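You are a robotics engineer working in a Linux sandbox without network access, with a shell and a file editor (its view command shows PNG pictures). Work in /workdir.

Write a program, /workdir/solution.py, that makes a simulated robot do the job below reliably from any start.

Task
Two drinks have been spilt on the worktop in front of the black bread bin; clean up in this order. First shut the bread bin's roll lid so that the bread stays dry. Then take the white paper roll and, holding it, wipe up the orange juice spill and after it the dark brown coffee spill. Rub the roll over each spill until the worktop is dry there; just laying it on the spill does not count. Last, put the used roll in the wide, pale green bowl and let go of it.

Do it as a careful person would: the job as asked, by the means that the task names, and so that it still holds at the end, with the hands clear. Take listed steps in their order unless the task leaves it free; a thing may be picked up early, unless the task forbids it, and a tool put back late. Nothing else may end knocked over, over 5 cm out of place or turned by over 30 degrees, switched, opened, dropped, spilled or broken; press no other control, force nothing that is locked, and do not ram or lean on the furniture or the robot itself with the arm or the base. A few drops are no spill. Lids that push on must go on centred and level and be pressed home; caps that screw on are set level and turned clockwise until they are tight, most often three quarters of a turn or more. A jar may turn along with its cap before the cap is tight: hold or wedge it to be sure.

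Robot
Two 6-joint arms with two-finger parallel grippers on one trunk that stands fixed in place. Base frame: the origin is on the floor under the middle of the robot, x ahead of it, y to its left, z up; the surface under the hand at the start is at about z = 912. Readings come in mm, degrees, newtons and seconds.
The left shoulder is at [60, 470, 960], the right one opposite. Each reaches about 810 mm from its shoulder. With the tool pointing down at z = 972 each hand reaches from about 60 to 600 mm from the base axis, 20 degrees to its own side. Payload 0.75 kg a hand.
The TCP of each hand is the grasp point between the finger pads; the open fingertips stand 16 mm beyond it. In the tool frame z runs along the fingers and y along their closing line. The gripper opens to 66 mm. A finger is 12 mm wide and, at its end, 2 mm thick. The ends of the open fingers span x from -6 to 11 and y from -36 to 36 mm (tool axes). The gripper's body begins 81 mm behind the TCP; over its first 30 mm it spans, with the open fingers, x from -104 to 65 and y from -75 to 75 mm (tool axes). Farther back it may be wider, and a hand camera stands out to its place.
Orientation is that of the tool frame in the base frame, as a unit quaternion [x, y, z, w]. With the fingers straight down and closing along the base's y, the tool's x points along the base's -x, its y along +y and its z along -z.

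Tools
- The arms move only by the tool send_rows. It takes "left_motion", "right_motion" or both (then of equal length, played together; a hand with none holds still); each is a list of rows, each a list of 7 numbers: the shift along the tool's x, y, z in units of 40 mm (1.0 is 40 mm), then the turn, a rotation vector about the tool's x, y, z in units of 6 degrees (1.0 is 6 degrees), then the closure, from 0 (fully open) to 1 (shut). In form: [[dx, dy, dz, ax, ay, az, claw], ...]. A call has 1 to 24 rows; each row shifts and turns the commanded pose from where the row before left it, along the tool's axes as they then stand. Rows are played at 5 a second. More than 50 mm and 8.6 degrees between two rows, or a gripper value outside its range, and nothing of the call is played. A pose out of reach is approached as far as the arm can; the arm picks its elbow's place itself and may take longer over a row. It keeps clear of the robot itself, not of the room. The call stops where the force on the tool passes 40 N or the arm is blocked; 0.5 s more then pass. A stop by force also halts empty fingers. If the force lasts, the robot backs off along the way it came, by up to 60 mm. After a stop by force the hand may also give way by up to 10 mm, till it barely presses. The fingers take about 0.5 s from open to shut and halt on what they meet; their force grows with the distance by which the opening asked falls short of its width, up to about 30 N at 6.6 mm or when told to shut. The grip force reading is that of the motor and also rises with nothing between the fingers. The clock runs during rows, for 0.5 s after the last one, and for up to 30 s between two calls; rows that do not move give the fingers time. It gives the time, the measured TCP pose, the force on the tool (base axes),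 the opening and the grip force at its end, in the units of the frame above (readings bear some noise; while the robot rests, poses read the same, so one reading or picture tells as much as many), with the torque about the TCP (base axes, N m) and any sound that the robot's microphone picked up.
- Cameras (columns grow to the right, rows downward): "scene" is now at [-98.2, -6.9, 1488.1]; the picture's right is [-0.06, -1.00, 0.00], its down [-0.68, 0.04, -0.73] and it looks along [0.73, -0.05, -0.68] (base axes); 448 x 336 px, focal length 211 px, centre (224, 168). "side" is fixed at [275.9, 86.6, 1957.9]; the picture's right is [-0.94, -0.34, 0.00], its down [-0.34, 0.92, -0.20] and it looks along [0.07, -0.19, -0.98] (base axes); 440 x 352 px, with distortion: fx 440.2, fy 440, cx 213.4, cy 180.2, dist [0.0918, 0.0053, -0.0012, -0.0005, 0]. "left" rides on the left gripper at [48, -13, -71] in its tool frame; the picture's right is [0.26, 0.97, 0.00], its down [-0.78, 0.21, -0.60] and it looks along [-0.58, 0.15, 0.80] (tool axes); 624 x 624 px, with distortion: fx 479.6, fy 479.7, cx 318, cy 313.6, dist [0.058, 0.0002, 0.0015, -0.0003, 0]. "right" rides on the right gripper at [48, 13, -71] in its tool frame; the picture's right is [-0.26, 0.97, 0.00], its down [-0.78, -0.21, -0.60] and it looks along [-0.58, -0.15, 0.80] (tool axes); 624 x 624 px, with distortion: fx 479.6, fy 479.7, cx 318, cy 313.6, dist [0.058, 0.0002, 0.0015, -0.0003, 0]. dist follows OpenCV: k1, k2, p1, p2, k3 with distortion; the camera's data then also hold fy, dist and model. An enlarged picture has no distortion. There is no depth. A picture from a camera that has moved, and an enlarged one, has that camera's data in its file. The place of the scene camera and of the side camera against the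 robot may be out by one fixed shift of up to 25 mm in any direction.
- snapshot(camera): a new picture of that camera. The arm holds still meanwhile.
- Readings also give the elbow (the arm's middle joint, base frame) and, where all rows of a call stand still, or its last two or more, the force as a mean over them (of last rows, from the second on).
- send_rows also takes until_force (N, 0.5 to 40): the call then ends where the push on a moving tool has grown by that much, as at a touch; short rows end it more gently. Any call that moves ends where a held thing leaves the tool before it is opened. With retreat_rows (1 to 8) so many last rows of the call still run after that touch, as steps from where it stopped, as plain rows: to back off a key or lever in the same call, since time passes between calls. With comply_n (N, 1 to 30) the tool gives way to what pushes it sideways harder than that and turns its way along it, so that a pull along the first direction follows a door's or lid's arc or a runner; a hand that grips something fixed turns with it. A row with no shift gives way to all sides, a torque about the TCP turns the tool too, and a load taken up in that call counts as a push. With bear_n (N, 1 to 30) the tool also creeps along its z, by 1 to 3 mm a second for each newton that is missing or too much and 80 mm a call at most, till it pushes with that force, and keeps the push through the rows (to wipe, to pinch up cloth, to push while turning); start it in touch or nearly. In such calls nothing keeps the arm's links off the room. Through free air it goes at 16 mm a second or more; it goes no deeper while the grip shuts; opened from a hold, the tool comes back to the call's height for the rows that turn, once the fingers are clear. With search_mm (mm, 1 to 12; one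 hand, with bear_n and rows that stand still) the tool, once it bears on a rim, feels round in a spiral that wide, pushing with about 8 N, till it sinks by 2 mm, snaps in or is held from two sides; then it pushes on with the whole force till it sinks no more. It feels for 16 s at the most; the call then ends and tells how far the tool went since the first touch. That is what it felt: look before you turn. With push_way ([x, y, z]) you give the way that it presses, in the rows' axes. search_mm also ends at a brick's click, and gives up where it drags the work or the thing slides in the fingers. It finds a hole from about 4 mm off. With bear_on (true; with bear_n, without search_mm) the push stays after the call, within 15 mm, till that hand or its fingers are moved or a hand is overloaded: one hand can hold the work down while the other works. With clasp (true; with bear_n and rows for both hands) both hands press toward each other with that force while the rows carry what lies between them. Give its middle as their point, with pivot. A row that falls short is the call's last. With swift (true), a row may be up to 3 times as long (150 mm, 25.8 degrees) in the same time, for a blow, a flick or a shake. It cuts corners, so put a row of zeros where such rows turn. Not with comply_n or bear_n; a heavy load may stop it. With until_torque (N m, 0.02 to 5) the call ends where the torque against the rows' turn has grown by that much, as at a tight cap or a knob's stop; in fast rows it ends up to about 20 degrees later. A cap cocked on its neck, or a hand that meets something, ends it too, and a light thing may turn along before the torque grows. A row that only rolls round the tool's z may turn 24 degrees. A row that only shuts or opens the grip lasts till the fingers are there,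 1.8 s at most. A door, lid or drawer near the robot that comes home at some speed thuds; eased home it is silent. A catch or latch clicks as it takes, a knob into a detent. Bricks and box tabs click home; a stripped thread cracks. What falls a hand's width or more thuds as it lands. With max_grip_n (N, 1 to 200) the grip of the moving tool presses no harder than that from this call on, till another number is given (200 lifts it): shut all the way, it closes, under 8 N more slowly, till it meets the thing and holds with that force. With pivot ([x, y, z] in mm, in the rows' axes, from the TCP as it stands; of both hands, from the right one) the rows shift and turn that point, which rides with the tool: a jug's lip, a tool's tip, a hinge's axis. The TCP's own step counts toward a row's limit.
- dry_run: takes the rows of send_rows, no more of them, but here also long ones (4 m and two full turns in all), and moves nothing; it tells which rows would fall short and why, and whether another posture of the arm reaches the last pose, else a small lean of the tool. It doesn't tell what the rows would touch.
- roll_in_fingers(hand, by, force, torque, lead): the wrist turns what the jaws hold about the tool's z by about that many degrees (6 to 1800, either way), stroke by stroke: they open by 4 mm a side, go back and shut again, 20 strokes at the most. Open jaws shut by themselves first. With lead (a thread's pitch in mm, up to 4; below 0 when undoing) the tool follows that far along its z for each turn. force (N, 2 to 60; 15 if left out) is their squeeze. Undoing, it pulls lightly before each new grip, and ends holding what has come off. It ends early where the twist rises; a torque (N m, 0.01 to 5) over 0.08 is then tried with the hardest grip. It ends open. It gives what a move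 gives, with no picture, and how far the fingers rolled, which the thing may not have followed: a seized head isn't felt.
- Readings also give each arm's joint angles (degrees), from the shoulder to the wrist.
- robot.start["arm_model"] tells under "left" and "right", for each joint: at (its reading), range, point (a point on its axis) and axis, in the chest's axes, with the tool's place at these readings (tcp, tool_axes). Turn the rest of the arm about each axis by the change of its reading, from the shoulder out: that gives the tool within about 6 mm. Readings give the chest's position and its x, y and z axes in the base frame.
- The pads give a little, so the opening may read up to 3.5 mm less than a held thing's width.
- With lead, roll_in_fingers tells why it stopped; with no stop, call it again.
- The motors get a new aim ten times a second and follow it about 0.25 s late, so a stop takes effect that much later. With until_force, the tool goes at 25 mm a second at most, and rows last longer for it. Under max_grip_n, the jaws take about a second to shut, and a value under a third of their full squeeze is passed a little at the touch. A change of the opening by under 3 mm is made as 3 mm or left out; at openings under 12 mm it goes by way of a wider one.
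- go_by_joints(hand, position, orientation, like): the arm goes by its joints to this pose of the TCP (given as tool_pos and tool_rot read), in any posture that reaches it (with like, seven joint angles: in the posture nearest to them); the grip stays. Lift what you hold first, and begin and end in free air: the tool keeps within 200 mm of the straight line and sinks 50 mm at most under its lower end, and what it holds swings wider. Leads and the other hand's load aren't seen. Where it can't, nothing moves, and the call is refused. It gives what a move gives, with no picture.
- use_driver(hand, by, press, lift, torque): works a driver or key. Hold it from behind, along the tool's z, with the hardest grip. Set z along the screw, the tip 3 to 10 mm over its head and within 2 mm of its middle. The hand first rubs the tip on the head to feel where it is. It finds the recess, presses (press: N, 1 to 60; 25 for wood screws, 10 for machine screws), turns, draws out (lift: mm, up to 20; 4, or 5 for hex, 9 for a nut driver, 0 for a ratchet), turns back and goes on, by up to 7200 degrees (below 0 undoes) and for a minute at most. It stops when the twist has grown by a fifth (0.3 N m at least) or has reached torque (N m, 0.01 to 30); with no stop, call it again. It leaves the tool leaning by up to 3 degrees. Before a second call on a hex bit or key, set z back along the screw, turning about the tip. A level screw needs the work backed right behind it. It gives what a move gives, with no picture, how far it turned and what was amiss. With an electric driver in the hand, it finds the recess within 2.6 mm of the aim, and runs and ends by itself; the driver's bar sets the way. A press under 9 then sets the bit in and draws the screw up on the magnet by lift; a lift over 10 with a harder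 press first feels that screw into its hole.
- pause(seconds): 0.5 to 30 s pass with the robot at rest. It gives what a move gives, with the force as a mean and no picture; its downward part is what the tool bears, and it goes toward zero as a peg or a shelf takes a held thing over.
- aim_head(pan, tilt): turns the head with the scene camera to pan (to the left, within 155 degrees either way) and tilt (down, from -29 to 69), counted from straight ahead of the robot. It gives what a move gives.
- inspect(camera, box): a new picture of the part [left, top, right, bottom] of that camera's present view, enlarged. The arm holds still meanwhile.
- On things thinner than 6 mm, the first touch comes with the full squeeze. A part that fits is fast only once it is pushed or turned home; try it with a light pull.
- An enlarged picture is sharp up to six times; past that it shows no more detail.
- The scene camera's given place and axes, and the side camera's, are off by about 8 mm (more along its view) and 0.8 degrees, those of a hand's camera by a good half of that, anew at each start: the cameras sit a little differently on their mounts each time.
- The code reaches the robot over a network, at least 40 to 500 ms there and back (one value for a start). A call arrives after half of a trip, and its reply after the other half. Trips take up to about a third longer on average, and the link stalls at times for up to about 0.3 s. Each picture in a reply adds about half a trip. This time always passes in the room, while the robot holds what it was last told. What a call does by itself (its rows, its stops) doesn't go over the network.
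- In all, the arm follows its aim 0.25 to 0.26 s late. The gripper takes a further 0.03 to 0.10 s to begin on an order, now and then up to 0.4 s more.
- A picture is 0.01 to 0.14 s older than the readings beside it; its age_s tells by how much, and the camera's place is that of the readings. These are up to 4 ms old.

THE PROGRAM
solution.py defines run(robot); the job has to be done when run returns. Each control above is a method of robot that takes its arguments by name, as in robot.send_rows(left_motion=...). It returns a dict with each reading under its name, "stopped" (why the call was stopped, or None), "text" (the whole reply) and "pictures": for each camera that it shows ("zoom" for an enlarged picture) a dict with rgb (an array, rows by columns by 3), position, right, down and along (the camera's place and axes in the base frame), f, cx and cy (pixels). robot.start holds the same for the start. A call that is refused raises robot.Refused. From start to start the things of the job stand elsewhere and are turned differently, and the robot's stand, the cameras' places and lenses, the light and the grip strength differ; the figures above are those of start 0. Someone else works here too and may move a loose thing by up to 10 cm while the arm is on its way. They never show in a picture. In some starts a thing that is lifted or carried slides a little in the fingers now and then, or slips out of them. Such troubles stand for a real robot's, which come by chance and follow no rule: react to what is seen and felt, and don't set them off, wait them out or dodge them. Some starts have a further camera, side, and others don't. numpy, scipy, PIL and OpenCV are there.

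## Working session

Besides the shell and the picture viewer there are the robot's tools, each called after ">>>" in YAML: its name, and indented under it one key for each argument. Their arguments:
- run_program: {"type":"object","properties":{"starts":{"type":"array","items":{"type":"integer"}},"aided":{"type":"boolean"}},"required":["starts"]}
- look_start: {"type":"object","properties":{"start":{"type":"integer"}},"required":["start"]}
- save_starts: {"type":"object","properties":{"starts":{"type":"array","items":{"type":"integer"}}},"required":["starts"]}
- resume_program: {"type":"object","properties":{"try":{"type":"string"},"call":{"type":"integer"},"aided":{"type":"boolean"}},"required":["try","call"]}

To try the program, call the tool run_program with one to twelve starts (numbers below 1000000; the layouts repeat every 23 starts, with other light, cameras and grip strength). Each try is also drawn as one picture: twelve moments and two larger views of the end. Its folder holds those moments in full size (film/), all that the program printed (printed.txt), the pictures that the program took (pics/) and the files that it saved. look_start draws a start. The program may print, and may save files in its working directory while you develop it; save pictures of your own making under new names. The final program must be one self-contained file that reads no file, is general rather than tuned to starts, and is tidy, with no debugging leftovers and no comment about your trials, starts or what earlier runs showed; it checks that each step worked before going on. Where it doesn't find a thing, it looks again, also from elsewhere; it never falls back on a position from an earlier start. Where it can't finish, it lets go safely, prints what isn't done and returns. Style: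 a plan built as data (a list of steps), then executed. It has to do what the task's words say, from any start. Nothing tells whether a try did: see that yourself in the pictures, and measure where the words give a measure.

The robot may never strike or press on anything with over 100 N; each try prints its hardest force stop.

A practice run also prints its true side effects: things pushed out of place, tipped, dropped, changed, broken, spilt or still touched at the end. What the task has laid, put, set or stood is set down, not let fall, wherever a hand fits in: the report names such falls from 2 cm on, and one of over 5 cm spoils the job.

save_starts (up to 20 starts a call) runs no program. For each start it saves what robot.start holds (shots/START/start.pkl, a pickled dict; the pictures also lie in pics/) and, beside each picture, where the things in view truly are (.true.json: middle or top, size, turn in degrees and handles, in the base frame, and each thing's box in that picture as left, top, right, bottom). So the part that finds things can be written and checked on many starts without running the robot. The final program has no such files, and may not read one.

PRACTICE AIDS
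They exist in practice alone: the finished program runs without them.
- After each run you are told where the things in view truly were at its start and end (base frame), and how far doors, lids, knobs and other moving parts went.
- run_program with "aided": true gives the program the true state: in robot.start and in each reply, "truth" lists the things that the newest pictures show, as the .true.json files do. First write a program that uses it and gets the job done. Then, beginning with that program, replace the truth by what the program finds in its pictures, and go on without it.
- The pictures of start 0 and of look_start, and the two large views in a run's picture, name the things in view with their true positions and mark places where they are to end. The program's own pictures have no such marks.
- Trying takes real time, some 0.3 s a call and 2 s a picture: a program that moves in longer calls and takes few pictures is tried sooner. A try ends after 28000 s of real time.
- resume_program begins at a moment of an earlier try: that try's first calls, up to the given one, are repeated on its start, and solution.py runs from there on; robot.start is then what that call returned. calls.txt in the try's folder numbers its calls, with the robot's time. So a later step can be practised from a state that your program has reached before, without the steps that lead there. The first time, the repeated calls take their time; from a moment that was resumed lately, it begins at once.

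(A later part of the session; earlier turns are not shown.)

View /workdir/dev/m1.png

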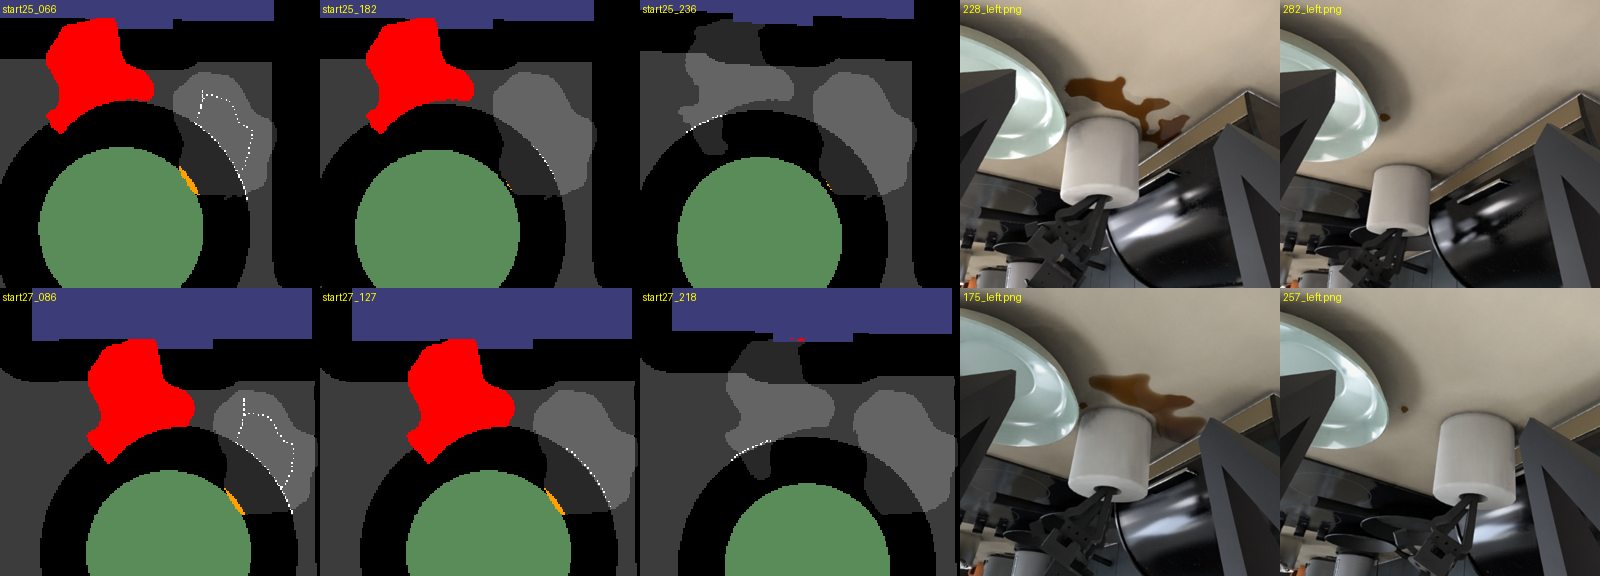

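```bash
cd /workdir; cat dev/build.sh; cat dev/p1_head.py; cat dev/p2_see.py
```

```text
cd /workdir; cat dev/p1_head.py dev/p2_see.py dev/p3_arm.py dev/p4_job.py > solution.py
[ "$1" = final ] || cat dev/p9_debug.py >> solution.py
python3 -m py_compile solution.py && wc -l solution.py
"""Shut the bread bin, wipe up the juice and then the coffee with the paper roll, and put
the roll in the bowl.

The head camera maps the worktop and checks each step. The hand cameras guide the fingers
to the lid's handle and into the roll's core, and look under the bowl's rim. Lengths are
in mm and angles in degrees.
"""
import copy

import cv2
import numpy as np
from scipy import ndimage, signal
from scipy.spatial.transform import Rotation

# The things.
WORKTOP = 912.0
ROLL_RADIUS, CORE_RADIUS, ROLL_HEIGHT = 52.0, 18.5, 100.0
BOWL_RADIUS, RIM_HEIGHT, FLOOR_HEIGHT = 103.0, 47.0, 9.0
BIN_WIDTH, STRIP_HEIGHT, PLINTH = 350.0, 33.0, 4.0      # the plinth juts out under the strip
AXLE_DEPTH, AXLE_HEIGHT, LID_RADIUS = 153.0, 30.0, 152.0
HANDLE_RADIUS, HANDLE_LENGTH = 169.0, 100.0
HANDLE_JUT = HANDLE_RADIUS - AXLE_DEPTH                 # before the strip, lid shut
HANDLE_SHUT = 10.0                                      # its angle over the axle, lid shut

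# The robot.
FINGERTIP, OPENING = 16.0, 66.0
WRIST, REACH = 200.0, 603.0                             # TCP to wrist, wrist to shoulder
EASY_SPARE = 32.0                                       # nearer full reach, friction reads as force

# How the roll is held and used. One finger goes into its core, the other outside its wall.
# The fingers slant no more than the reach needs, and go only a little way in: a slanted finger
# that spans much of the round core holds the jaws wider apart and levers the roll over.
HOLD_TILTS, HOLD_ASIDE, SNUG_GAP = range(16, 37, 2), 33.0, 29.6
CARRY_HEIGHT, CARRY_LEAN, RIM_CLEARANCE, RUB_FORCE = 30.0, 7.0, 15.0, 3.0
RIM_GAP = 6.0                                           # kept from the bowl while rubbing
MOST_NUDGE, NUDGE_SLACK = 30.0, 9.0                     # of the bowl, if it overhangs a spill
BIN_PUSHES = (9.0, 12.0, 14.0, 15.0, 15.0, 15.0, 15.0)  # of the aim beyond the bin, round by round
RUB_ROUNDS, DROPS = 10, 200.0                           # less than this area is a few drops

# The map of the worktop: one point for each cell.
CELL = 2.0
CORNER = np.array([200.0, -560.0])
CELLS = CORNER + CELL * np.moveaxis(np.indices((310, 450)), 0, -1)
UP = np.array([0.0, 0.0, 1.0])


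class Trouble(Exception):
    """A step did not work out this time."""


# ---------------------------------------------------------------- geometry

def length(vectors):
    return np.linalg.norm(vectors, axis=-1)


def unit(vectors):
    return vectors / np.maximum(length(vectors), 1e-9)[..., None]


def heading(angle):
    """Level unit vectors, turned to the left from straight ahead."""
    return np.stack([np.cos(np.radians(angle)), np.sin(np.radians(angle))], -1)


def bearing(vector):
    return np.degrees(np.arctan2(vector[..., 1], vector[..., 0]))


def at_height(places, z):
    places = np.asarray(places, float)[..., :2]
    return np.concatenate([places, np.full(places.shape[:-1] + (1,), z)], -1)


def lattice(spans, step):
    """All offsets on a regular grid within the given spans."""
    ticks = [step * np.arange(-int(span / step), int(span / step) + 1) for span in spans]
    return np.stack(np.meshgrid(*ticks), -1).reshape(-1, len(spans)).astype(float)


def along_path(points, count):
    """So many evenly spaced points on a path, from its first point to its last."""
    way = np.concatenate([[0], np.cumsum(length(np.diff(points, axis=0)))])
    return np.stack([np.interp(np.linspace(0, way[-1], count), way, c) for c in points.T], -1)


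def path_length(points):
    return length(np.diff(points, axis=0)).sum()


def cell_of(places):
    index = np.round((places - CORNER) / CELL).astype(int)
    return tuple(np.moveaxis(np.clip(index, 0, np.array(CELLS.shape[:2]) - 1), -1, 0))


def nearest_in(mask, places):
    """For each place, the nearest cell of the mask."""
    if not mask.any():
        raise Trouble("there is no room for the roll")
    index = ndimage.distance_transform_edt(~mask, return_distances=False, return_indices=True)
    return CELLS[tuple(index)][cell_of(places)]


def area(mask):
    return mask.sum() * CELL ** 2


def distance_to(mask):
    if not mask.any():
        return np.full(mask.shape, np.inf)
    return ndimage.distance_transform_edt(~mask) * CELL


def ring_mean(values, inner, outer):
    """The mean of a map over a ring round each cell."""
    n = int(outer / CELL)
    radius = CELL * np.hypot(*np.ogrid[-n:n + 1, -n:n + 1])
    kernel = (radius >= inner) & (radius <= outer)
    return signal.fftconvolve(values, kernel / kernel.sum(), mode="same")


def patches(mask, least_area):
    """The connected parts of a map that are large enough, the largest first."""
    labels, _ = ndimage.label(mask)
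    areas = np.bincount(labels.ravel())[1:] * CELL ** 2
    return [labels == i + 1 for i in np.argsort(-areas) if areas[i] >= least_area]


# ---------------------------------------------------------------- pictures

class View:
    """A picture with its camera. Colours are kept as logarithms of red, green and blue."""

    def __init__(self, picture, shift=0.0):
        self.eye = np.array(picture["position"], float) + shift
        self.axes = np.array([picture[k] for k in ("right", "down", "along")], float)
        self.focal = np.array([picture["f"], picture.get("fy", picture["f"])], float)
        self.centre = np.array([picture["cx"], picture["cy"]], float)
        self.dist = np.array(picture.get("dist", np.zeros(5)), float)
        smooth = cv2.GaussianBlur(picture["rgb"].astype(np.float32), (0, 0), 0.8)
        self.colours = np.log(smooth + 8)
        self.size = np.array(smooth.shape[1::-1])

    def project(self, points):
        x, y, z = np.moveaxis((points - self.eye) @ self.axes.T, -1, 0)
        z = np.maximum(z, 1.0)
        x, y = np.clip(x / z, -3, 3), np.clip(y / z, -3, 3)
        k1, k2, p1, p2, k3 = self.dist
        r2 = x * x + y * y
        gain = 1 + r2 * (k1 + r2 * (k2 + r2 * k3))
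        u = x * gain + 2 * p1 * x * y + p2 * (r2 + 2 * x * x)
        v = y * gain + 2 * p2 * x * y + p1 * (r2 + 2 * y * y)
        return np.stack([u, v], -1) * self.focal + self.centre

    def at_pixels(self, pixels):
        """The colours at these pixels; NaN outside the picture."""
        flat = (pixels - 0.5).astype(np.float32).reshape(-1, pixels.shape[-2], 2)
        parts = [cv2.remap(self.colours, flat[i:i + 30000], None, cv2.INTER_LINEAR,
                           borderValue=(np.nan,) * 3) for i in range(0, len(flat), 30000)]
        return np.concatenate(parts).reshape(pixels.shape[:-1] + (3,))

    def at(self, points):
        return self.at_pixels(self.project(points))

    def level(self, z):
        """The picture spread out on the map, as if all that it shows lay at this height."""
        return self.at(at_height(CELLS, z))

    def behind(self, place, radius, heights):
        """The cells that a round thing hides, if it is that wide at those heights."""
        shares = np.asarray(heights, float) / (self.eye[2] - WORKTOP)
        sights = [CELLS + share * (self.eye[:2] - CELLS) for share in shares]
        return np.any([length(sight - place) < radius for sight in sights], axis=0)

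    def moved(self, about, turn, shift):
        """This view for a camera that saw the map turned and shifted like that."""
        back = Rotation.from_euler("z", -turn, degrees=True)
        view = copy.copy(self)
        view.eye, view.axes = about + back.apply(self.eye - about - shift), back.apply(self.axes)
        return view


def light(colours):
    return colours.mean(-1)


def warmth(colours):
    return colours[..., 0] - colours[..., 2]


def green(colours):
    return colours[..., 1] - colours[..., 0]


def fit_outline(view, points, outward, contrast, stages):
    """Shifts an outline in space until it lies on edges of the picture.

    outward points across the outline. contrast(inside, outside) rates each point from its two
    colours. Each stage is (spans, step, half the edge's width in pixels). Gives the shift and
    its mean rating.
    """
    best, rating = np.zeros(3), 0.0
    for spans, step, width in stages:
        across = view.project(points + best + 0.5 * outward) - view.project(points + best)
        shifts = best + lattice(spans, step)
        pixels = view.project(points + shifts[:, None])
        across = width * unit(across)
        rated = contrast(view.at_pixels(pixels - across), view.at_pixels(pixels + across))
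        ratings = np.nan_to_num(rated).mean(-1)
        best, rating = shifts[ratings.argmax()], ratings.max()
    return best, rating


# ---------------------------------------------------------------- finding things

def spot_bowl(view):
    """Roughly where the map shows a pale green disc of the bowl's size."""
    colours = np.nan_to_num(view.level(WORKTOP + RIM_HEIGHT))
    pale = (green(colours) < 0.35) & (light(colours) > np.percentile(light(colours), 95) - 0.9)
    tint = pale * np.maximum(green(colours) + 0.12, 0)
    rating = ring_mean(tint, 0, BOWL_RADIUS - 8) - ring_mean(tint, BOWL_RADIUS + 8, BOWL_RADIUS + 35)
    if rating.max() < 0.08:
        raise Trouble("the bowl is not in sight")
    return CELLS.reshape(-1, 2)[rating.argmax()]


def fit_bowl(view, guess, height_span=0.0):
    """The middle of the bowl's rim, sought also this far above and below its known height."""
    outward = at_height(heading(np.arange(0, 360, 3)), 0)
    middle = at_height(guess, WORKTOP + RIM_HEIGHT)
    sight = middle - view.eye
    fits = []
    for rise in lattice([height_span], 2)[:, 0]:
        start = middle + sight * rise / sight[2]
        shift, rating = fit_outline(view, start + BOWL_RADIUS * outward, outward,
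                                    lambda inside, outside: np.tanh(green(inside - outside) / 0.15),
                                    [((24, 24, 0), 3, 4), ((3, 3, 0), 0.5, 1.5)])
        fits.append((rating, start + shift))
    rating, middle = max(fits, key=lambda fit: fit[0])
    if rating < 0.3:
        raise Trouble("the bowl's rim is not clear")
    return middle


def worktop_colour(view, bowl):
    """The commonest colour behind and beside the bowl."""
    off = CELLS - bowl
    colours = view.level(WORKTOP)[(abs(length(off) - 220) < 100) & (off[..., 0] > 0)]
    colours = colours[np.isfinite(light(colours))]
    if len(colours) < 500:
        raise Trouble("the worktop is not in sight")
    colours = colours[light(colours) > np.percentile(light(colours), 80) - 0.6]
    choices = np.arange(-0.3, 0.6, 0.01)
    alike = abs(warmth(colours) - choices[:, None]) < 0.05
    return np.median(colours[alike[alike.sum(1).argmax()]], axis=0)


def spot_roll(view, worktop, base=WORKTOP):
    """Roughly where the map shows the top of the upright roll: a white ring with a dark core."""
    colours = np.nan_to_num(view.level(base + ROLL_HEIGHT) - worktop, nan=-1.0)
    shade = np.clip(light(colours), -0.3, 0.6)
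    white = (warmth(colours) < -0.04) & (green(colours) < 0.14) & (shade > 0)
    ring = ring_mean(shade, CORE_RADIUS + 5, ROLL_RADIUS - 6)
    share = ring_mean(white, CORE_RADIUS + 5, ROLL_RADIUS - 6)
    rating = np.minimum(ring - ring_mean(shade, 0, CORE_RADIUS - 4), 0.4) * share ** 3
    if rating.max() < 0.12:
        raise Trouble("the roll is not seen standing upright")
    return CELLS.reshape(-1, 2)[rating.argmax()]


def fit_roll(view, worktop, guess, base=WORKTOP, hinge=None):
    """Where the roll's top is, from its outline and its core, and how far it leans about a hinge."""
    away = bearing(guess - view.eye[:2])
    back = at_height(heading(away + np.arange(-80, 81, 8)), 0)
    sides = np.repeat(at_height(heading(away + np.array([-94, 94])), 0), 14, axis=0)
    drops = np.tile(np.linspace(8, ROLL_HEIGHT - 8, 14), 2)[:, None]
    core = at_height(heading(np.arange(0, 360, 20)), 0)
    points = np.vstack([(ROLL_RADIUS - 1) * back - UP, -(ROLL_RADIUS - 1) * back - (ROLL_HEIGHT - 1) * UP,
                        ROLL_RADIUS * sides - drops * UP, CORE_RADIUS * core])
    outward = np.vstack([back, -back, sides, -core])

    def contrast(inside, outside):
        paper = (light(inside - worktop) > -0.7) * np.clip(0.15 - warmth(inside - worktop) / 0.12, 0, 1)
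        step = np.hypot(light(inside - outside), 2 * warmth(inside - outside))
        return paper * np.tanh(step / 0.3)

    fits = []
    for lean in [0] if hinge is None else range(-9, 31, 3):
        turn = Rotation.from_rotvec(lean * (UP if hinge is None else hinge), degrees=True)
        top = at_height(guess, base + heading(abs(lean)) @ [ROLL_HEIGHT, ROLL_RADIUS])
        shift, rating = fit_outline(view, top + turn.apply(points), turn.apply(outward), contrast,
                                    [((36, 36, 0), 2, 3), ((3, 3, 0), 0.5, 1.5)])
        fits.append((rating, guess + shift[:2], lean))
    rating, place, lean = max(fits, key=lambda fit: fit[0])
    if rating < 0.22:
        raise Trouble("the roll's outline is not clear")
    return place, lean


def fit_core(view, guess, span):
    """The middle of the core's mouth in a hand camera's picture."""
    outward = at_height(heading(np.arange(0, 360, 10)), 0)

    def contrast(inside, outside):
        return (light(outside) > 4.3) * np.tanh(light(outside - inside) / 0.2)

    shift, rating = fit_outline(view, guess + CORE_RADIUS * outward, outward, contrast,
                                [((span, span, 22), 2, 8), ((4, 4, 4), 0.5, 2.5)])
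    if rating < 0.36:
        raise Trouble("the roll's core is not where it was")
    return guess + shift


def fit_fingers(view, tcp, axes, gap):
    """How far a hand camera's given place is out, in tool axes, from the open fingers' edges."""
    points, outward = [], []
    for side, taper in ((-1, 0.17), (1, 0.135)):
        for back in np.linspace(1, 36, 24):
            points.append([-4 - taper * back, side * gap / 2, FINGERTIP - back])
            outward.append([-1, 0, taper])
        for x in np.linspace(-3.3, 5.8, 16):
            points.append([x, side * gap / 2, FINGERTIP])
            outward.append([0, 0, 1])
    shift, rating = fit_outline(view, tcp + np.array(points) @ axes.T, np.array(outward) @ axes.T,
                                lambda inside, outside: np.tanh(abs(light(inside - outside)) / 0.35),
                                [((13, 13, 13), 1, 3), ((1.5, 1.5, 1.5), 0.25, 1.5)])
    return -shift @ axes, rating


def fit_bin_front(view, worktop, bowl):
    """A point on the top edge of the bin's tan front strip, and the way into the bin."""
    colours = np.nan_to_num(view.level(WORKTOP + STRIP_HEIGHT) - worktop)
    dark = (light(colours) < -0.85) & (warmth(colours) < 0.3)
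    tan = (light(colours) > -0.85) & (warmth(colours) > 0.05)
    edge = np.roll(tan, 3, axis=0) & np.roll(dark, -3, axis=0) & (CELLS[..., 0] > bowl[0])
    points = CELLS[edge]
    best = np.zeros(len(points), bool)
    for inward in heading(np.arange(-30, 30.1, 0.5)):
        depth = points @ inward
        counts = np.convolve(np.bincount(np.maximum(depth, 0).astype(int), minlength=12), np.ones(12), "same")
        on_line = abs(depth - counts.argmax()) < 7
        if on_line.sum() > best.sum():
            best = on_line
    if area(best) < 0.4 * 12 * BIN_WIDTH:
        raise Trouble("the bread bin is not in sight")
    x, y = points[best].T
    slope, intercept = np.polyfit(y, x, 1)
    middle = np.mean(np.percentile(y, [2, 98]))
    return np.array([intercept + slope * middle, middle]), unit(np.array([1.0, -slope]))


def fit_bar(view, guess, along, span):
    """Lines of sight to the two ends of the handle's bright bar, sought within span of a guess."""
    across = unit(np.cross(along, guess - view.eye))
    ticks, rows = np.arange(-110, 110, 0.5), np.arange(-span - 7, span + 7, 1.0)
    best = (0.0, None)
    for slant in np.radians(np.arange(-7, 7.1, 1)):
        chart = guess + ticks[:, None] * (along + slant * across) + rows[:, None, None] * across
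        shade = np.nan_to_num(light(view.at(chart)), nan=4.0)
        bar, below, above = ndimage.maximum_filter1d(shade, 3, axis=0)[7:-7], shade[:-14], shade[14:]
        ridge = np.minimum(bar - (below + above) / 2 - 1.2, bar - np.maximum(below, above) - 0.5)
        total = np.cumsum(np.clip(ridge, -0.6, 0.4), axis=1)
        gain = total - np.minimum.accumulate(total, axis=1)
        row, last = np.unravel_index(gain.argmax(), gain.shape)
        first = total[row, :last + 1].argmin()
        if gain[row, last] > best[0]:
            best = (gain[row, last], chart[row + 7, [first, last]])
    if best[1] is None or abs(length(best[1][1] - best[1][0]) / HANDLE_LENGTH - 1) > 0.3:
        raise Trouble("the lid's handle is not clear")
    return unit(best[1] - view.eye)


def find_spills(view, worktop, open_top):
    """The cells of the orange juice and of the dark coffee."""
    colours = np.nan_to_num(view.level(WORKTOP) - worktop)
    spills = {}
    for name, shade in (("juice", light(colours) > -0.55), ("coffee", light(colours) <= -0.55)):
        core = ndimage.binary_opening((warmth(colours) > 0.33) & shade & open_top, iterations=3)
        found = patches(core, 1000)
        if not found:
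            raise Trouble(f"the {name} is not in sight")
        spills[name] = ndimage.binary_fill_holes((distance_to(found[0]) < 9) & (warmth(colours) > 0.2) & open_top)
    return spills


def align_with_map(view, worktop, wet, dry):
    """Where a hand camera sees the spills' outline: the turn and shift for View.moved."""
    slope = np.stack(np.gradient(ndimage.gaussian_filter(wet.astype(float), 2)), -1)
    rim = wet & ~ndimage.binary_erosion(wet) & (distance_to(dry) < 8)
    if rim.sum() < 40:
        raise Trouble("too little of the spill's outline is seen")
    outward = at_height(-unit(slope[rim][::3]), 0)
    points = at_height(CELLS[rim][::3], WORKTOP) + CELL / 2 * outward
    about = points.mean(0)

    def contrast(inside, outside):
        within, without = (np.tanh((warmth(c - worktop) - 0.25) / 0.15) for c in (inside, outside))
        return (within - without) / 2

    rough, _ = fit_outline(view, points, outward, contrast, [((66, 66, 12), 4, 9)])
    fits = []
    for turn in np.arange(-8, 8.1, 1):
        shift, rating = fit_outline(view.moved(about, turn, rough), points, outward, contrast,
                                    [((9, 9, 9), 3, 5), ((2, 2, 2), 1, 3)])
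        fits.append((rating, turn, rough + Rotation.from_euler("z", turn, degrees=True).apply(shift)))
    rating, turn, shift = max(fits, key=lambda fit: fit[0])
    if rating < 0.25:
        raise Trouble("the hand camera does not show the spill")
    return about, turn, shift
```

```bash
cd /workdir; cat dev/p3_arm.py
```

```text
# ---------------------------------------------------------------- the arms

def tool_axes(turn, tilt):
    """The tool with its fingers tilted from straight down toward a heading."""
    return Rotation.from_euler("yz", [-tilt, turn], degrees=True).as_matrix() @ np.diag([-1.0, 1.0, -1.0])


class Arm:
    """One arm. It keeps track of its aim, which the soft joints follow only roughly."""

    def __init__(self, robot, name):
        self.robot, self.name = robot, name
        self.side = 1 if name == "left" else -1
        self.shoulder = np.array([60.0, 470.0 * self.side, 960.0])
        self.closure, self.holding = 0.0, False
        self.camera_shift, self.camera_rating = np.zeros(3), 0.0
        self.watching, self.alignment = False, None     # a spill, and how its view fits the map
        self.read(robot.start)
        self.aim, self.aim_axes = self.tcp, self.axes

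    def read(self, reply):
        self.tcp = np.array(reply[self.name + "_tool_pos"], float)
        self.axes = Rotation.from_quat(reply[self.name + "_tool_rot"]).as_matrix()
        self.gap = reply[self.name + "_finger_gap"]
        self.joints = reply[self.name + "_joint angles"]

    def bearing_to(self, place):
        return bearing(place[:2] - self.shoulder[:2])

    def overreach(self, tcp, axes):
        """By how much the TCP is too far out from the shoulder; below zero it is within reach."""
        wrist = tcp - WRIST * axes[:, 2] - self.shoulder
        return length(wrist[..., :2]) - np.sqrt(np.maximum(REACH ** 2 - wrist[..., 2] ** 2, 0))

    def drawn_in(self, tcp, axes):
        return tcp - max(self.overreach(tcp, axes), 0) * unit(at_height(tcp - self.shoulder, 0))

    def has_roll(self):
        return abs(self.gap - (ROLL_RADIUS - CORE_RADIUS)) < 14

    def move(self, path, axes=None, step=30.0, rest=0, press=False):
        """Aims along a path as far as it is in reach, turning evenly to the given axes."""
        path = np.vstack([self.aim, path])
        axes = self.aim_axes if axes is None else axes
        turn = Rotation.from_matrix(self.aim_axes.T @ axes).as_rotvec(degrees=True)
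        count = int(max(path_length(path) / step, length(turn) / 7)) + 1
        turn_a_row = Rotation.from_rotvec(turn / count, degrees=True).as_matrix()
        rows = []
        for point in along_path(path, count + 1)[1:]:
            frame = self.aim_axes @ turn_a_row
            point = self.drawn_in(point, frame)
            rows.append([*((point - self.aim) @ self.aim_axes / 40), *(turn / count / 6), self.closure])
            self.aim, self.aim_axes = point, frame
        rows += [[0, 0, 0, 0, 0, 0, self.closure]] * rest
        options = {"bear_n": RUB_FORCE, "push_way": (-UP @ axes).tolist()} if press else {}
        for part in np.array_split(np.array(rows, float), -(-len(rows) // 24)):
            reply = self.robot.send_rows(**{self.name + "_motion": part.tolist()}, **options)
            self.read(reply)
            slipped = self.holding and not self.has_roll()
            if reply["stopped"] or slipped:
                self.aim, self.aim_axes = self.tcp, self.axes
                self.holding = self.holding and not slipped
                raise Trouble("the roll slipped out" if slipped else f"stopped: {reply['stopped']}")
        if press:
            self.aim = at_height(self.aim, self.tcp[2])

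    def move_by(self, shift, **how):
        self.move([self.aim + shift], **how)

    def settle(self, target, within=3.0, step=8.0):
        """Shifts the aim until the hand itself has come to the target."""
        for _ in range(4):
            if length(target - self.tcp) < within:
                break
            self.move_by(target - self.tcp, step=step)

    def come_to(self, target):
        """Nears a target downward and outward: on its way up or in, the hand sags far more."""
        outward, way = unit(at_height(target - self.shoulder, 0)), target - self.tcp
        if way @ outward < -4 or way[2] > 4:
            self.move([self.aim + (max(way[2], 0) + 25) * UP, self.aim + way + 25 * UP - 20 * outward], step=12)
        self.settle(target, within=5, step=10)

    def rise_to(self, z, within=3.0):
        """Lifts the hand until it has itself come up to this height."""
        for _ in range(14):
            if self.tcp[2] > z - within:
                return
            self.move_by(max(z - self.tcp[2], 3.5) * UP, step=8)
        raise Trouble(f"the {self.name} hand does not come up")

    def sink_to(self, z, within=1.5):
        for _ in range(8):
            if self.tcp[2] > z + within:
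                self.move_by(min(z - self.tcp[2], -3.0) * UP, step=8)

    def grip(self, closure):
        self.closure = closure
        self.move_by(0, rest=3)

    def back_out(self):
        """Opens the fingers and draws them back and up."""
        self.holding = False
        self.grip(0.0)
        self.move_by(55 * unit(0.2 * UP - self.aim_axes[:, 2]), step=7)

    def park(self):
        """Goes up and aside, out of the head camera's way, and makes aim and arm agree."""
        place, axes = self.shoulder + [240, 0, 230], tool_axes(0, 15)
        over = self.aim + 0.2 * (place - self.aim)
        self.closure, self.watching = 0.0, False
        self.move([at_height(over, max(over[2], place[2] - 50)), place], axes)
        self.read(self.robot.go_by_joints(hand=self.name, position=place.tolist(), like=self.joints,
                                          orientation=Rotation.from_matrix(axes).as_quat().tolist()))

    def view(self):
        """A picture from this hand. The open fingers in it show where the camera truly is."""
        picture = self.robot.snapshot(camera=self.name)["pictures"][self.name]
        if self.gap > OPENING - 3:
            shift, rating = fit_fingers(View(picture), self.tcp, self.axes, self.gap)
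            if rating > self.camera_rating:
                self.camera_shift, self.camera_rating = shift, rating
        return View(picture, self.axes @ self.camera_shift)
```

```bash
cd /workdir; sed -n 1,330p dev/p4_job.py
```

```text
# ---------------------------------------------------------------- what the head camera knows

class Scene:
    """The map of the worktop. Its places differ from the arms' by a small offset."""

    def __init__(self, robot):
        self.robot = robot
        self.shift = np.zeros(3)

    def wide(self):
        self.whole = View(self.robot.snapshot(camera="scene")["pictures"]["scene"], self.shift)
        return self.whole

    def zoom(self, point, half_width):
        """An enlarged picture of the surroundings of a point."""
        size = self.whole.size
        half = min(half_width * self.whole.focal[0] / length(point - self.whole.eye) / size[0], 0.5) * size
        middle = np.clip(self.whole.project(point), half, size - half)
        box = np.round(np.concatenate([middle - half, middle + half])).astype(int).tolist()
        return View(self.robot.inspect(camera="scene", box=box)["pictures"]["zoom"], self.shift)

    def survey(self, pan, tilt):
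        """Turns the head to the bowl and maps the bowl, the bin, the spills and the hob."""
        self.shift = np.zeros(3)
        self.robot.aim_head(pan=pan, tilt=tilt)
        sight = at_height(spot_bowl(self.wide()) + [110, 30], WORKTOP) - self.whole.eye
        self.robot.aim_head(pan=float(bearing(sight)), tilt=float(-np.degrees(np.arcsin(unit(sight)[2]))))
        guess = spot_bowl(self.wide())
        rim = fit_bowl(self.zoom(at_height(guess, WORKTOP + RIM_HEIGHT), 170), guess, height_span=40)
        self.shift = (WORKTOP + RIM_HEIGHT - rim[2]) * UP
        self.bowl = self.first_bowl = rim[:2]
        self.wide()
        view = self.zoom(at_height(self.bowl + [120, 0], WORKTOP), 330)
        worktop = worktop_colour(view, self.bowl)
        self.front, self.inward = fit_bin_front(view, worktop, self.bowl)
        self.spills = find_spills(view, worktop, self.open_top())
        self.wet = {name: cells.copy() for name, cells in self.spills.items()}
        self.dry_at_first = self.wet_and_dry(view)[1]
        self.behind_bowl = view.behind(self.bowl, BOWL_RADIUS + 4, [RIM_HEIGHT])
        dark = (light(view.level(WORKTOP) - worktop) < -0.9) & (distance_to(self.spills["coffee"]) > 15)
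        self.hob_distance = distance_to(sum(patches(dark & self.open_top(15), 3000), np.zeros_like(dark)))

    def along_bin(self):
        return np.array([-self.inward[1], self.inward[0]])

    def open_top(self, margin=0.0):
        """The cells that the bin neither covers nor hides."""
        off = CELLS - self.front
        return (off @ self.inward < -PLINTH - margin) | (abs(off @ self.along_bin()) > BIN_WIDTH / 2 + 60)

    def lid_point(self, angle, radius):
        """A point in the lid's middle plane, as seen from its axle."""
        level, rise = radius * np.moveaxis(heading(angle), -1, 0)
        return np.multiply.outer(-level, at_height(self.inward, 0)) + np.multiply.outer(rise, UP)

    def axle(self):
        return at_height(self.front + AXLE_DEPTH * self.inward, WORKTOP + AXLE_HEIGHT)

    def handle_angle(self):
        """Looks at the bin and gives the angle at which its handle stands over the axle."""
        middle = self.axle() + self.lid_point(35, HANDLE_RADIUS)
        view = self.zoom(middle - 40 * UP, 230)
        self.find_bin_again(view)
        along = at_height(self.along_bin(), 0)
        sight = unit(fit_bar(view, middle, along, 100).sum(0))
        angles = np.arange(0, 85, 0.2)
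        arc = self.axle() + self.lid_point(angles, HANDLE_RADIUS) - view.eye
        best = abs(arc @ np.cross(sight, along)).argmin()
        aside = (sight * (arc[best] @ sight) - arc[best]) @ along
        self.front = self.front + aside * along[:2]
        return angles[best]

    def find_bin_again(self, view):
        try:
            point, self.inward = fit_bin_front(view, worktop_colour(view, self.bowl), self.bowl)
        except Trouble:
            return
        self.front = self.front + (point - self.front) @ self.inward * self.inward

    def find_bowl_again(self, view):
        try:
            self.bowl = fit_bowl(view, self.bowl)[:2]
        except Trouble:
            self.bowl = fit_bowl(view, spot_bowl(self.wide()))[:2]

    def base_at(self, place):
        """The height at which the roll stands there."""
        return WORKTOP + FLOOR_HEIGHT * (length(place - self.bowl) < BOWL_RADIUS / 2)

    def find_roll(self):
        view = self.wide()
        guess = spot_roll(view, worktop_colour(view, self.bowl))
        view = self.zoom(at_height((guess + self.bowl) / 2, WORKTOP + 40), 300)
        self.find_bowl_again(view)
        return fit_roll(view, worktop_colour(view, self.bowl), guess, self.base_at(guess))[0]

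    def wet_and_dry(self, view):
        """The cells that a picture shows to be wet, and those that it shows to be dry."""
        colours = view.level(WORKTOP) - worktop_colour(view, self.bowl)
        seen = self.open_top() & ~view.behind(self.bowl, BOWL_RADIUS + 4, [RIM_HEIGHT])
        seen &= length(CELLS - self.bowl) > 0.7 * BOWL_RADIUS
        bare = (abs(warmth(colours)) < 0.12) & (light(colours) > -0.7) & (light(colours) < 0.3)
        return seen & (warmth(colours) > 0.22), seen & bare

    def note_wet(self, view, name, hidden=None):
        """Brings the map of a spill up to date with a picture."""
        wet, dry = self.wet_and_dry(view)
        others = np.any([cells for other, cells in self.spills.items() if other != name], axis=0)
        near = distance_to(self.spills[name]) < np.minimum(distance_to(others), 12)
        wet &= (distance_to(others) > 8) & self.open_top(2)
        wet = sum((part for part in patches(wet, 12) if (part & near).any()), np.zeros_like(wet))
        shown = True if hidden is None else ~hidden
        self.wet[name] = self.wet[name] & ~(dry & shown) | (wet & shown)
        self.spills[name] |= self.wet[name]

    def assume_wet(self, name):
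        """Takes a spill to go on behind the bowl, up to its rim."""
        self.wet[name] |= (self.behind_bowl & (distance_to(self.wet[name]) < 55)
                           & (length(CELLS - self.first_bowl) > BOWL_RADIUS))

    def bin_distance(self, places):
        """How far places are from the bin's plinth or the handle of its shut lid."""
        depth, aside = (places - self.front) @ self.inward, abs((places - self.front) @ self.along_bin())
        return np.minimum(*(np.hypot(np.maximum(-depth - out, 0), np.maximum(aside - width / 2, 0))
                            for out, width in ((PLINTH, BIN_WIDTH), (HANDLE_JUT, HANDLE_LENGTH))))

    def room(self, shun=None):
        """For each cell, how much room the roll has there, also from a spill to be shunned."""
        distances = [length(CELLS - self.bowl) - BOWL_RADIUS - RIM_GAP, self.bin_distance(CELLS),
                     self.hob_distance - 4]
        if shun:
            distances.append(distance_to(self.spills[shun]) - 9)
        return np.min(distances, axis=0) - ROLL_RADIUS

    def way_round_bowl(self, start, goal, free):
        """A path for the roll that passes behind the bowl and keeps to the free cells."""
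        ends = np.array([start, goal]) - self.bowl
        count = int(length(goal - start) / 6) + 3
        turns, radii = np.linspace(*bearing(ends), count), np.linspace(*length(ends), count)
        return np.vstack([nearest_in(free, self.bowl + radii[:, None] * heading(turns))[1:-1], goal])


def rubbing_loop(patch, free):
    """A closed path for the roll's middle on which its end sweeps the whole patch."""
    cells = CELLS[patch]
    middle = (cells.min(0) + cells.max(0)) / 2
    ways = heading(np.arange(0, 361, 10))
    rim = cells[((cells - middle) @ ways.T).argmax(0)] + 10 * ways
    rim = along_path(rim, max(int(path_length(rim) / 8), 16))
    radius = np.maximum(length(rim - middle) - (ROLL_RADIUS - 12), 22)
    loop = nearest_in(free, middle + radius[:, None] * unit(rim - middle))
    loop = np.where((length(loop - rim) > ROLL_RADIUS - 6)[:, None], nearest_in(free, rim), loop)
    return nearest_in(free, along_path(loop, int(path_length(loop) / 6) + 2))


# ---------------------------------------------------------------- the job

class Job:
    def __init__(self, robot):
        self.scene = Scene(robot)
        self.left, self.right = Arm(robot, "left"), Arm(robot, "right")
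        self.offset = np.zeros(2)       # from a place on the map to the same place for the arm
        self.tilt = HOLD_TILTS[-1]      # of the fingers that hold the roll
        self.stand_z = None             # the hand's height when the roll that it holds stands
        self.offsets = []               # as measured since the roll was last taken
        self.rounds = {"juice": 0, "coffee": 0}
        self.pushes = list(BIN_PUSHES)
        self.undone = []

    # Looking.

    def look_round(self, attempt):
        self.right.park()
        self.scene.survey(*((-10, 42), (-35, 48), (15, 36))[attempt % 3])

    def look_under_rim(self, arm, name):
        """Aims a hand camera from the side at the part of a spill that the bowl hides."""
        scene = self.scene
        target = scene.bowl + self.offset + 110 * unit(CELLS[scene.spills[name]].mean(0) - scene.bowl)
        for turn in -arm.side * np.arange(90, 45, -5):
            place, axes = at_height(target - 235 * heading(turn), WORKTOP + 205), tool_axes(turn, 24)
            if arm.overreach(place, axes) < -15:
                break
        arm.move([place], axes)
        if not arm.alignment:
            view = arm.view()
            try:
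                arm.alignment = align_with_map(view, worktop_colour(view, scene.bowl), scene.wet[name],
                                               scene.dry_at_first)
                scene.note_wet(view.moved(*arm.alignment), name, hidden=scene.dry_at_first | scene.wet[name])
            except Trouble:
                scene.assume_wet(name)
        arm.watching = True

    def map_juice(self, attempt):
        self.look_under_rim(self.right, "juice")
        self.right.park()

    # The lid.

    def shut_lid(self, attempt):
        """Hooks the shut fingertips over the handle and draws it down its arc."""
        scene, arm = self.scene, self.right
        angle = scene.handle_angle()
        if angle < HANDLE_SHUT + 3:
            return
        along = at_height(scene.along_bin(), 0)
        on_map = scene.axle() + scene.lid_point(angle, HANDLE_RADIUS)
        guess = on_map + at_height(self.offset, 0)
        turn = arm.bearing_to(guess) - 3
        axes = tool_axes(turn, 62)
        vantage = guess + (40 - 8 * attempt) * along + 10 * UP - 115 * axes[:, 2]
        arm.move([at_height((arm.aim + vantage) / 2, max(vantage[2], arm.aim[2])), vantage], axes)
        view = arm.view()
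        sights = fit_bar(view, guess + 8 * UP, along, 30)
        ranges = np.linalg.lstsq(sights.T * [-1, 1], HANDLE_LENGTH * along, rcond=None)[0]
        handle = view.eye + ranges @ sights / 2
        if length(handle - guess) > 60:
            raise Trouble("the cameras disagree about the handle")
        self.offset = (handle - on_map)[:2]

        axle = handle - scene.lid_point(angle, HANDLE_RADIUS) - 20 * along
        angles = np.linspace(angle + 7, HANDLE_SHUT + 1, 12)
        tips = axle + scene.lid_point(angles, LID_RADIUS + np.interp(angles, [15, 50], [4, 1]) - 3 * attempt)
        for tilt in range(58, 76, 2):
            axes = tool_axes(turn, tilt)
            if arm.overreach(tips[0] - FINGERTIP * axes[:, 2], axes) < -7:
                break
        first = tips[0] - FINGERTIP * axes[:, 2]
        hover = first + 26 * unit(scene.lid_point(angles[0] - 15, 1.0))
        arm.closure = 1.0
        arm.move([hover + 15 * unit(UP - axes[:, 2]), hover], axes, step=12)
        arm.settle(hover)
        lag = arm.aim - arm.tcp
        arm.move([first + lag], step=5)
        last_axes = tool_axes(turn, 52)
        arm.move(tips + lag - FINGERTIP * np.linspace(axes[:, 2], last_axes[:, 2], len(tips)), last_axes, step=5)
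        arm.move_by(45 * unit(0.7 * UP - at_height(scene.inward, 0)), step=8)
        arm.park()
        if scene.handle_angle() > HANDLE_SHUT + 3:
            raise Trouble("the lid is still open")

    # Handling the roll.

    def hand_over(self, arm, places, z, turn):
        """Where the TCP is when it holds the roll at these places on the map."""
        return at_height(places + self.offset + HOLD_ASIDE * heading(turn + 90 * arm.side), z)

    def turn_of(self, arm):
        return bearing(arm.aim_axes[:, 2])

    def roll_place(self, arm):
        return (arm.tcp - self.hand_over(arm, np.zeros(2), 0, self.turn_of(arm)))[:2]

    def in_reach(self, arm, places, turn, tilt, spare, lift=0.0):
        tcp = self.hand_over(arm, places, WORKTOP + ROLL_HEIGHT + lift, turn)
        return arm.overreach(tcp, tool_axes(turn, tilt)) < -spare

    def tilt_for(self, arm, places):
        """The least tilt of the fingers at which the arm reaches all these places with ease."""
        for tilt in HOLD_TILTS:
            if all(self.in_reach(arm, place, arm.bearing_to(place), tilt, EASY_SPARE) for place in places):
                break
        return tilt

    def grasp(self, arm, place, tilt):
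        """Guides one finger into the roll's core by the hand camera, and pinches the wall."""
        self.tilt = tilt
        axes = tool_axes(arm.bearing_to(place) + 5 * arm.side, tilt)
        depth = 29 - 0.4 * tilt
        to_tcp = -axes @ [1.25, -arm.side * OPENING / 2, FINGERTIP - depth]
        core = at_height(place + self.offset, self.scene.base_at(place) + ROLL_HEIGHT)
        far = core + to_tcp - 110 * axes[:, 2]
        arm.move([far + 25 * UP - 35 * axes[:, 2], far], axes)
        core = fit_core(arm.view(), core, 36)
        back = 55
        for _ in range(7):
            arm.come_to(core + to_tcp - back * axes[:, 2])
            before, core = core, fit_core(arm.view(), core, 30)
            if back < 40 and length(core - before) < 5:
                break
            back = 30 if length(core - before) < 15 else 70
        else:
            raise Trouble("the roll's core is not clear")
        goal = core + to_tcp
        aside = goal - arm.tcp - ((goal - arm.tcp) @ axes[:, 2]) * axes[:, 2]
        arm.move([arm.aim + aside, arm.aim + goal - arm.tcp], step=4)
        for _ in range(3):
            if length(goal - arm.tcp) > 3.5 and length(goal - arm.aim) < 30:
                arm.move_by(goal - arm.tcp, step=4)
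        if length(goal - arm.tcp) > 8:
            raise Trouble("the finger does not go into the core")
        self.pinch(arm)
        self.stand_z, self.offsets = arm.tcp[2] - (self.scene.base_at(place) - WORKTOP), []
        self.look_at_held_roll(arm)

    def pinch(self, arm):
        """Shuts the fingers on the wall, a little higher or lower until their gap is snug."""
        arm.grip(1.0)
        for _ in range(2):
            rise = np.clip((arm.gap - SNUG_GAP) / 0.42, -3, 7) if arm.has_roll() else -7
            if -2.2 < rise < 1.8:
                break
            z = arm.tcp[2] + rise
            arm.grip(0.1)
            (arm.rise_to if rise > 0 else arm.sink_to)(z, within=1.5)
            arm.grip(1.0)
        if not arm.has_roll():
            raise Trouble("the fingers missed the roll's wall")
        arm.holding = True

    def look_at_held_roll(self, arm, view=None):
        """Sets the offset anew from where the held roll stands. Lets go of it if it leans."""
        scene, place = self.scene, self.roll_place(arm)
        view = view or scene.zoom(at_height((place + scene.bowl) / 2, WORKTOP + 40), 280)
        scene.find_bowl_again(view)
        try:
            seen, lean = fit_roll(view, worktop_colour(view, scene.bowl), place, scene.base_at(place),
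                                  hinge=-arm.aim_axes[:, 1])
        except Trouble:
            return
        if abs(lean) > 10:
            self.let_go(arm)
            raise Trouble("the roll had turned in the fingers")
        self.offsets.append(self.offset + place - seen)
        self.offset = np.median(self.offsets[-3:], axis=0)

    def carry(self, arm, goal, turn):
```

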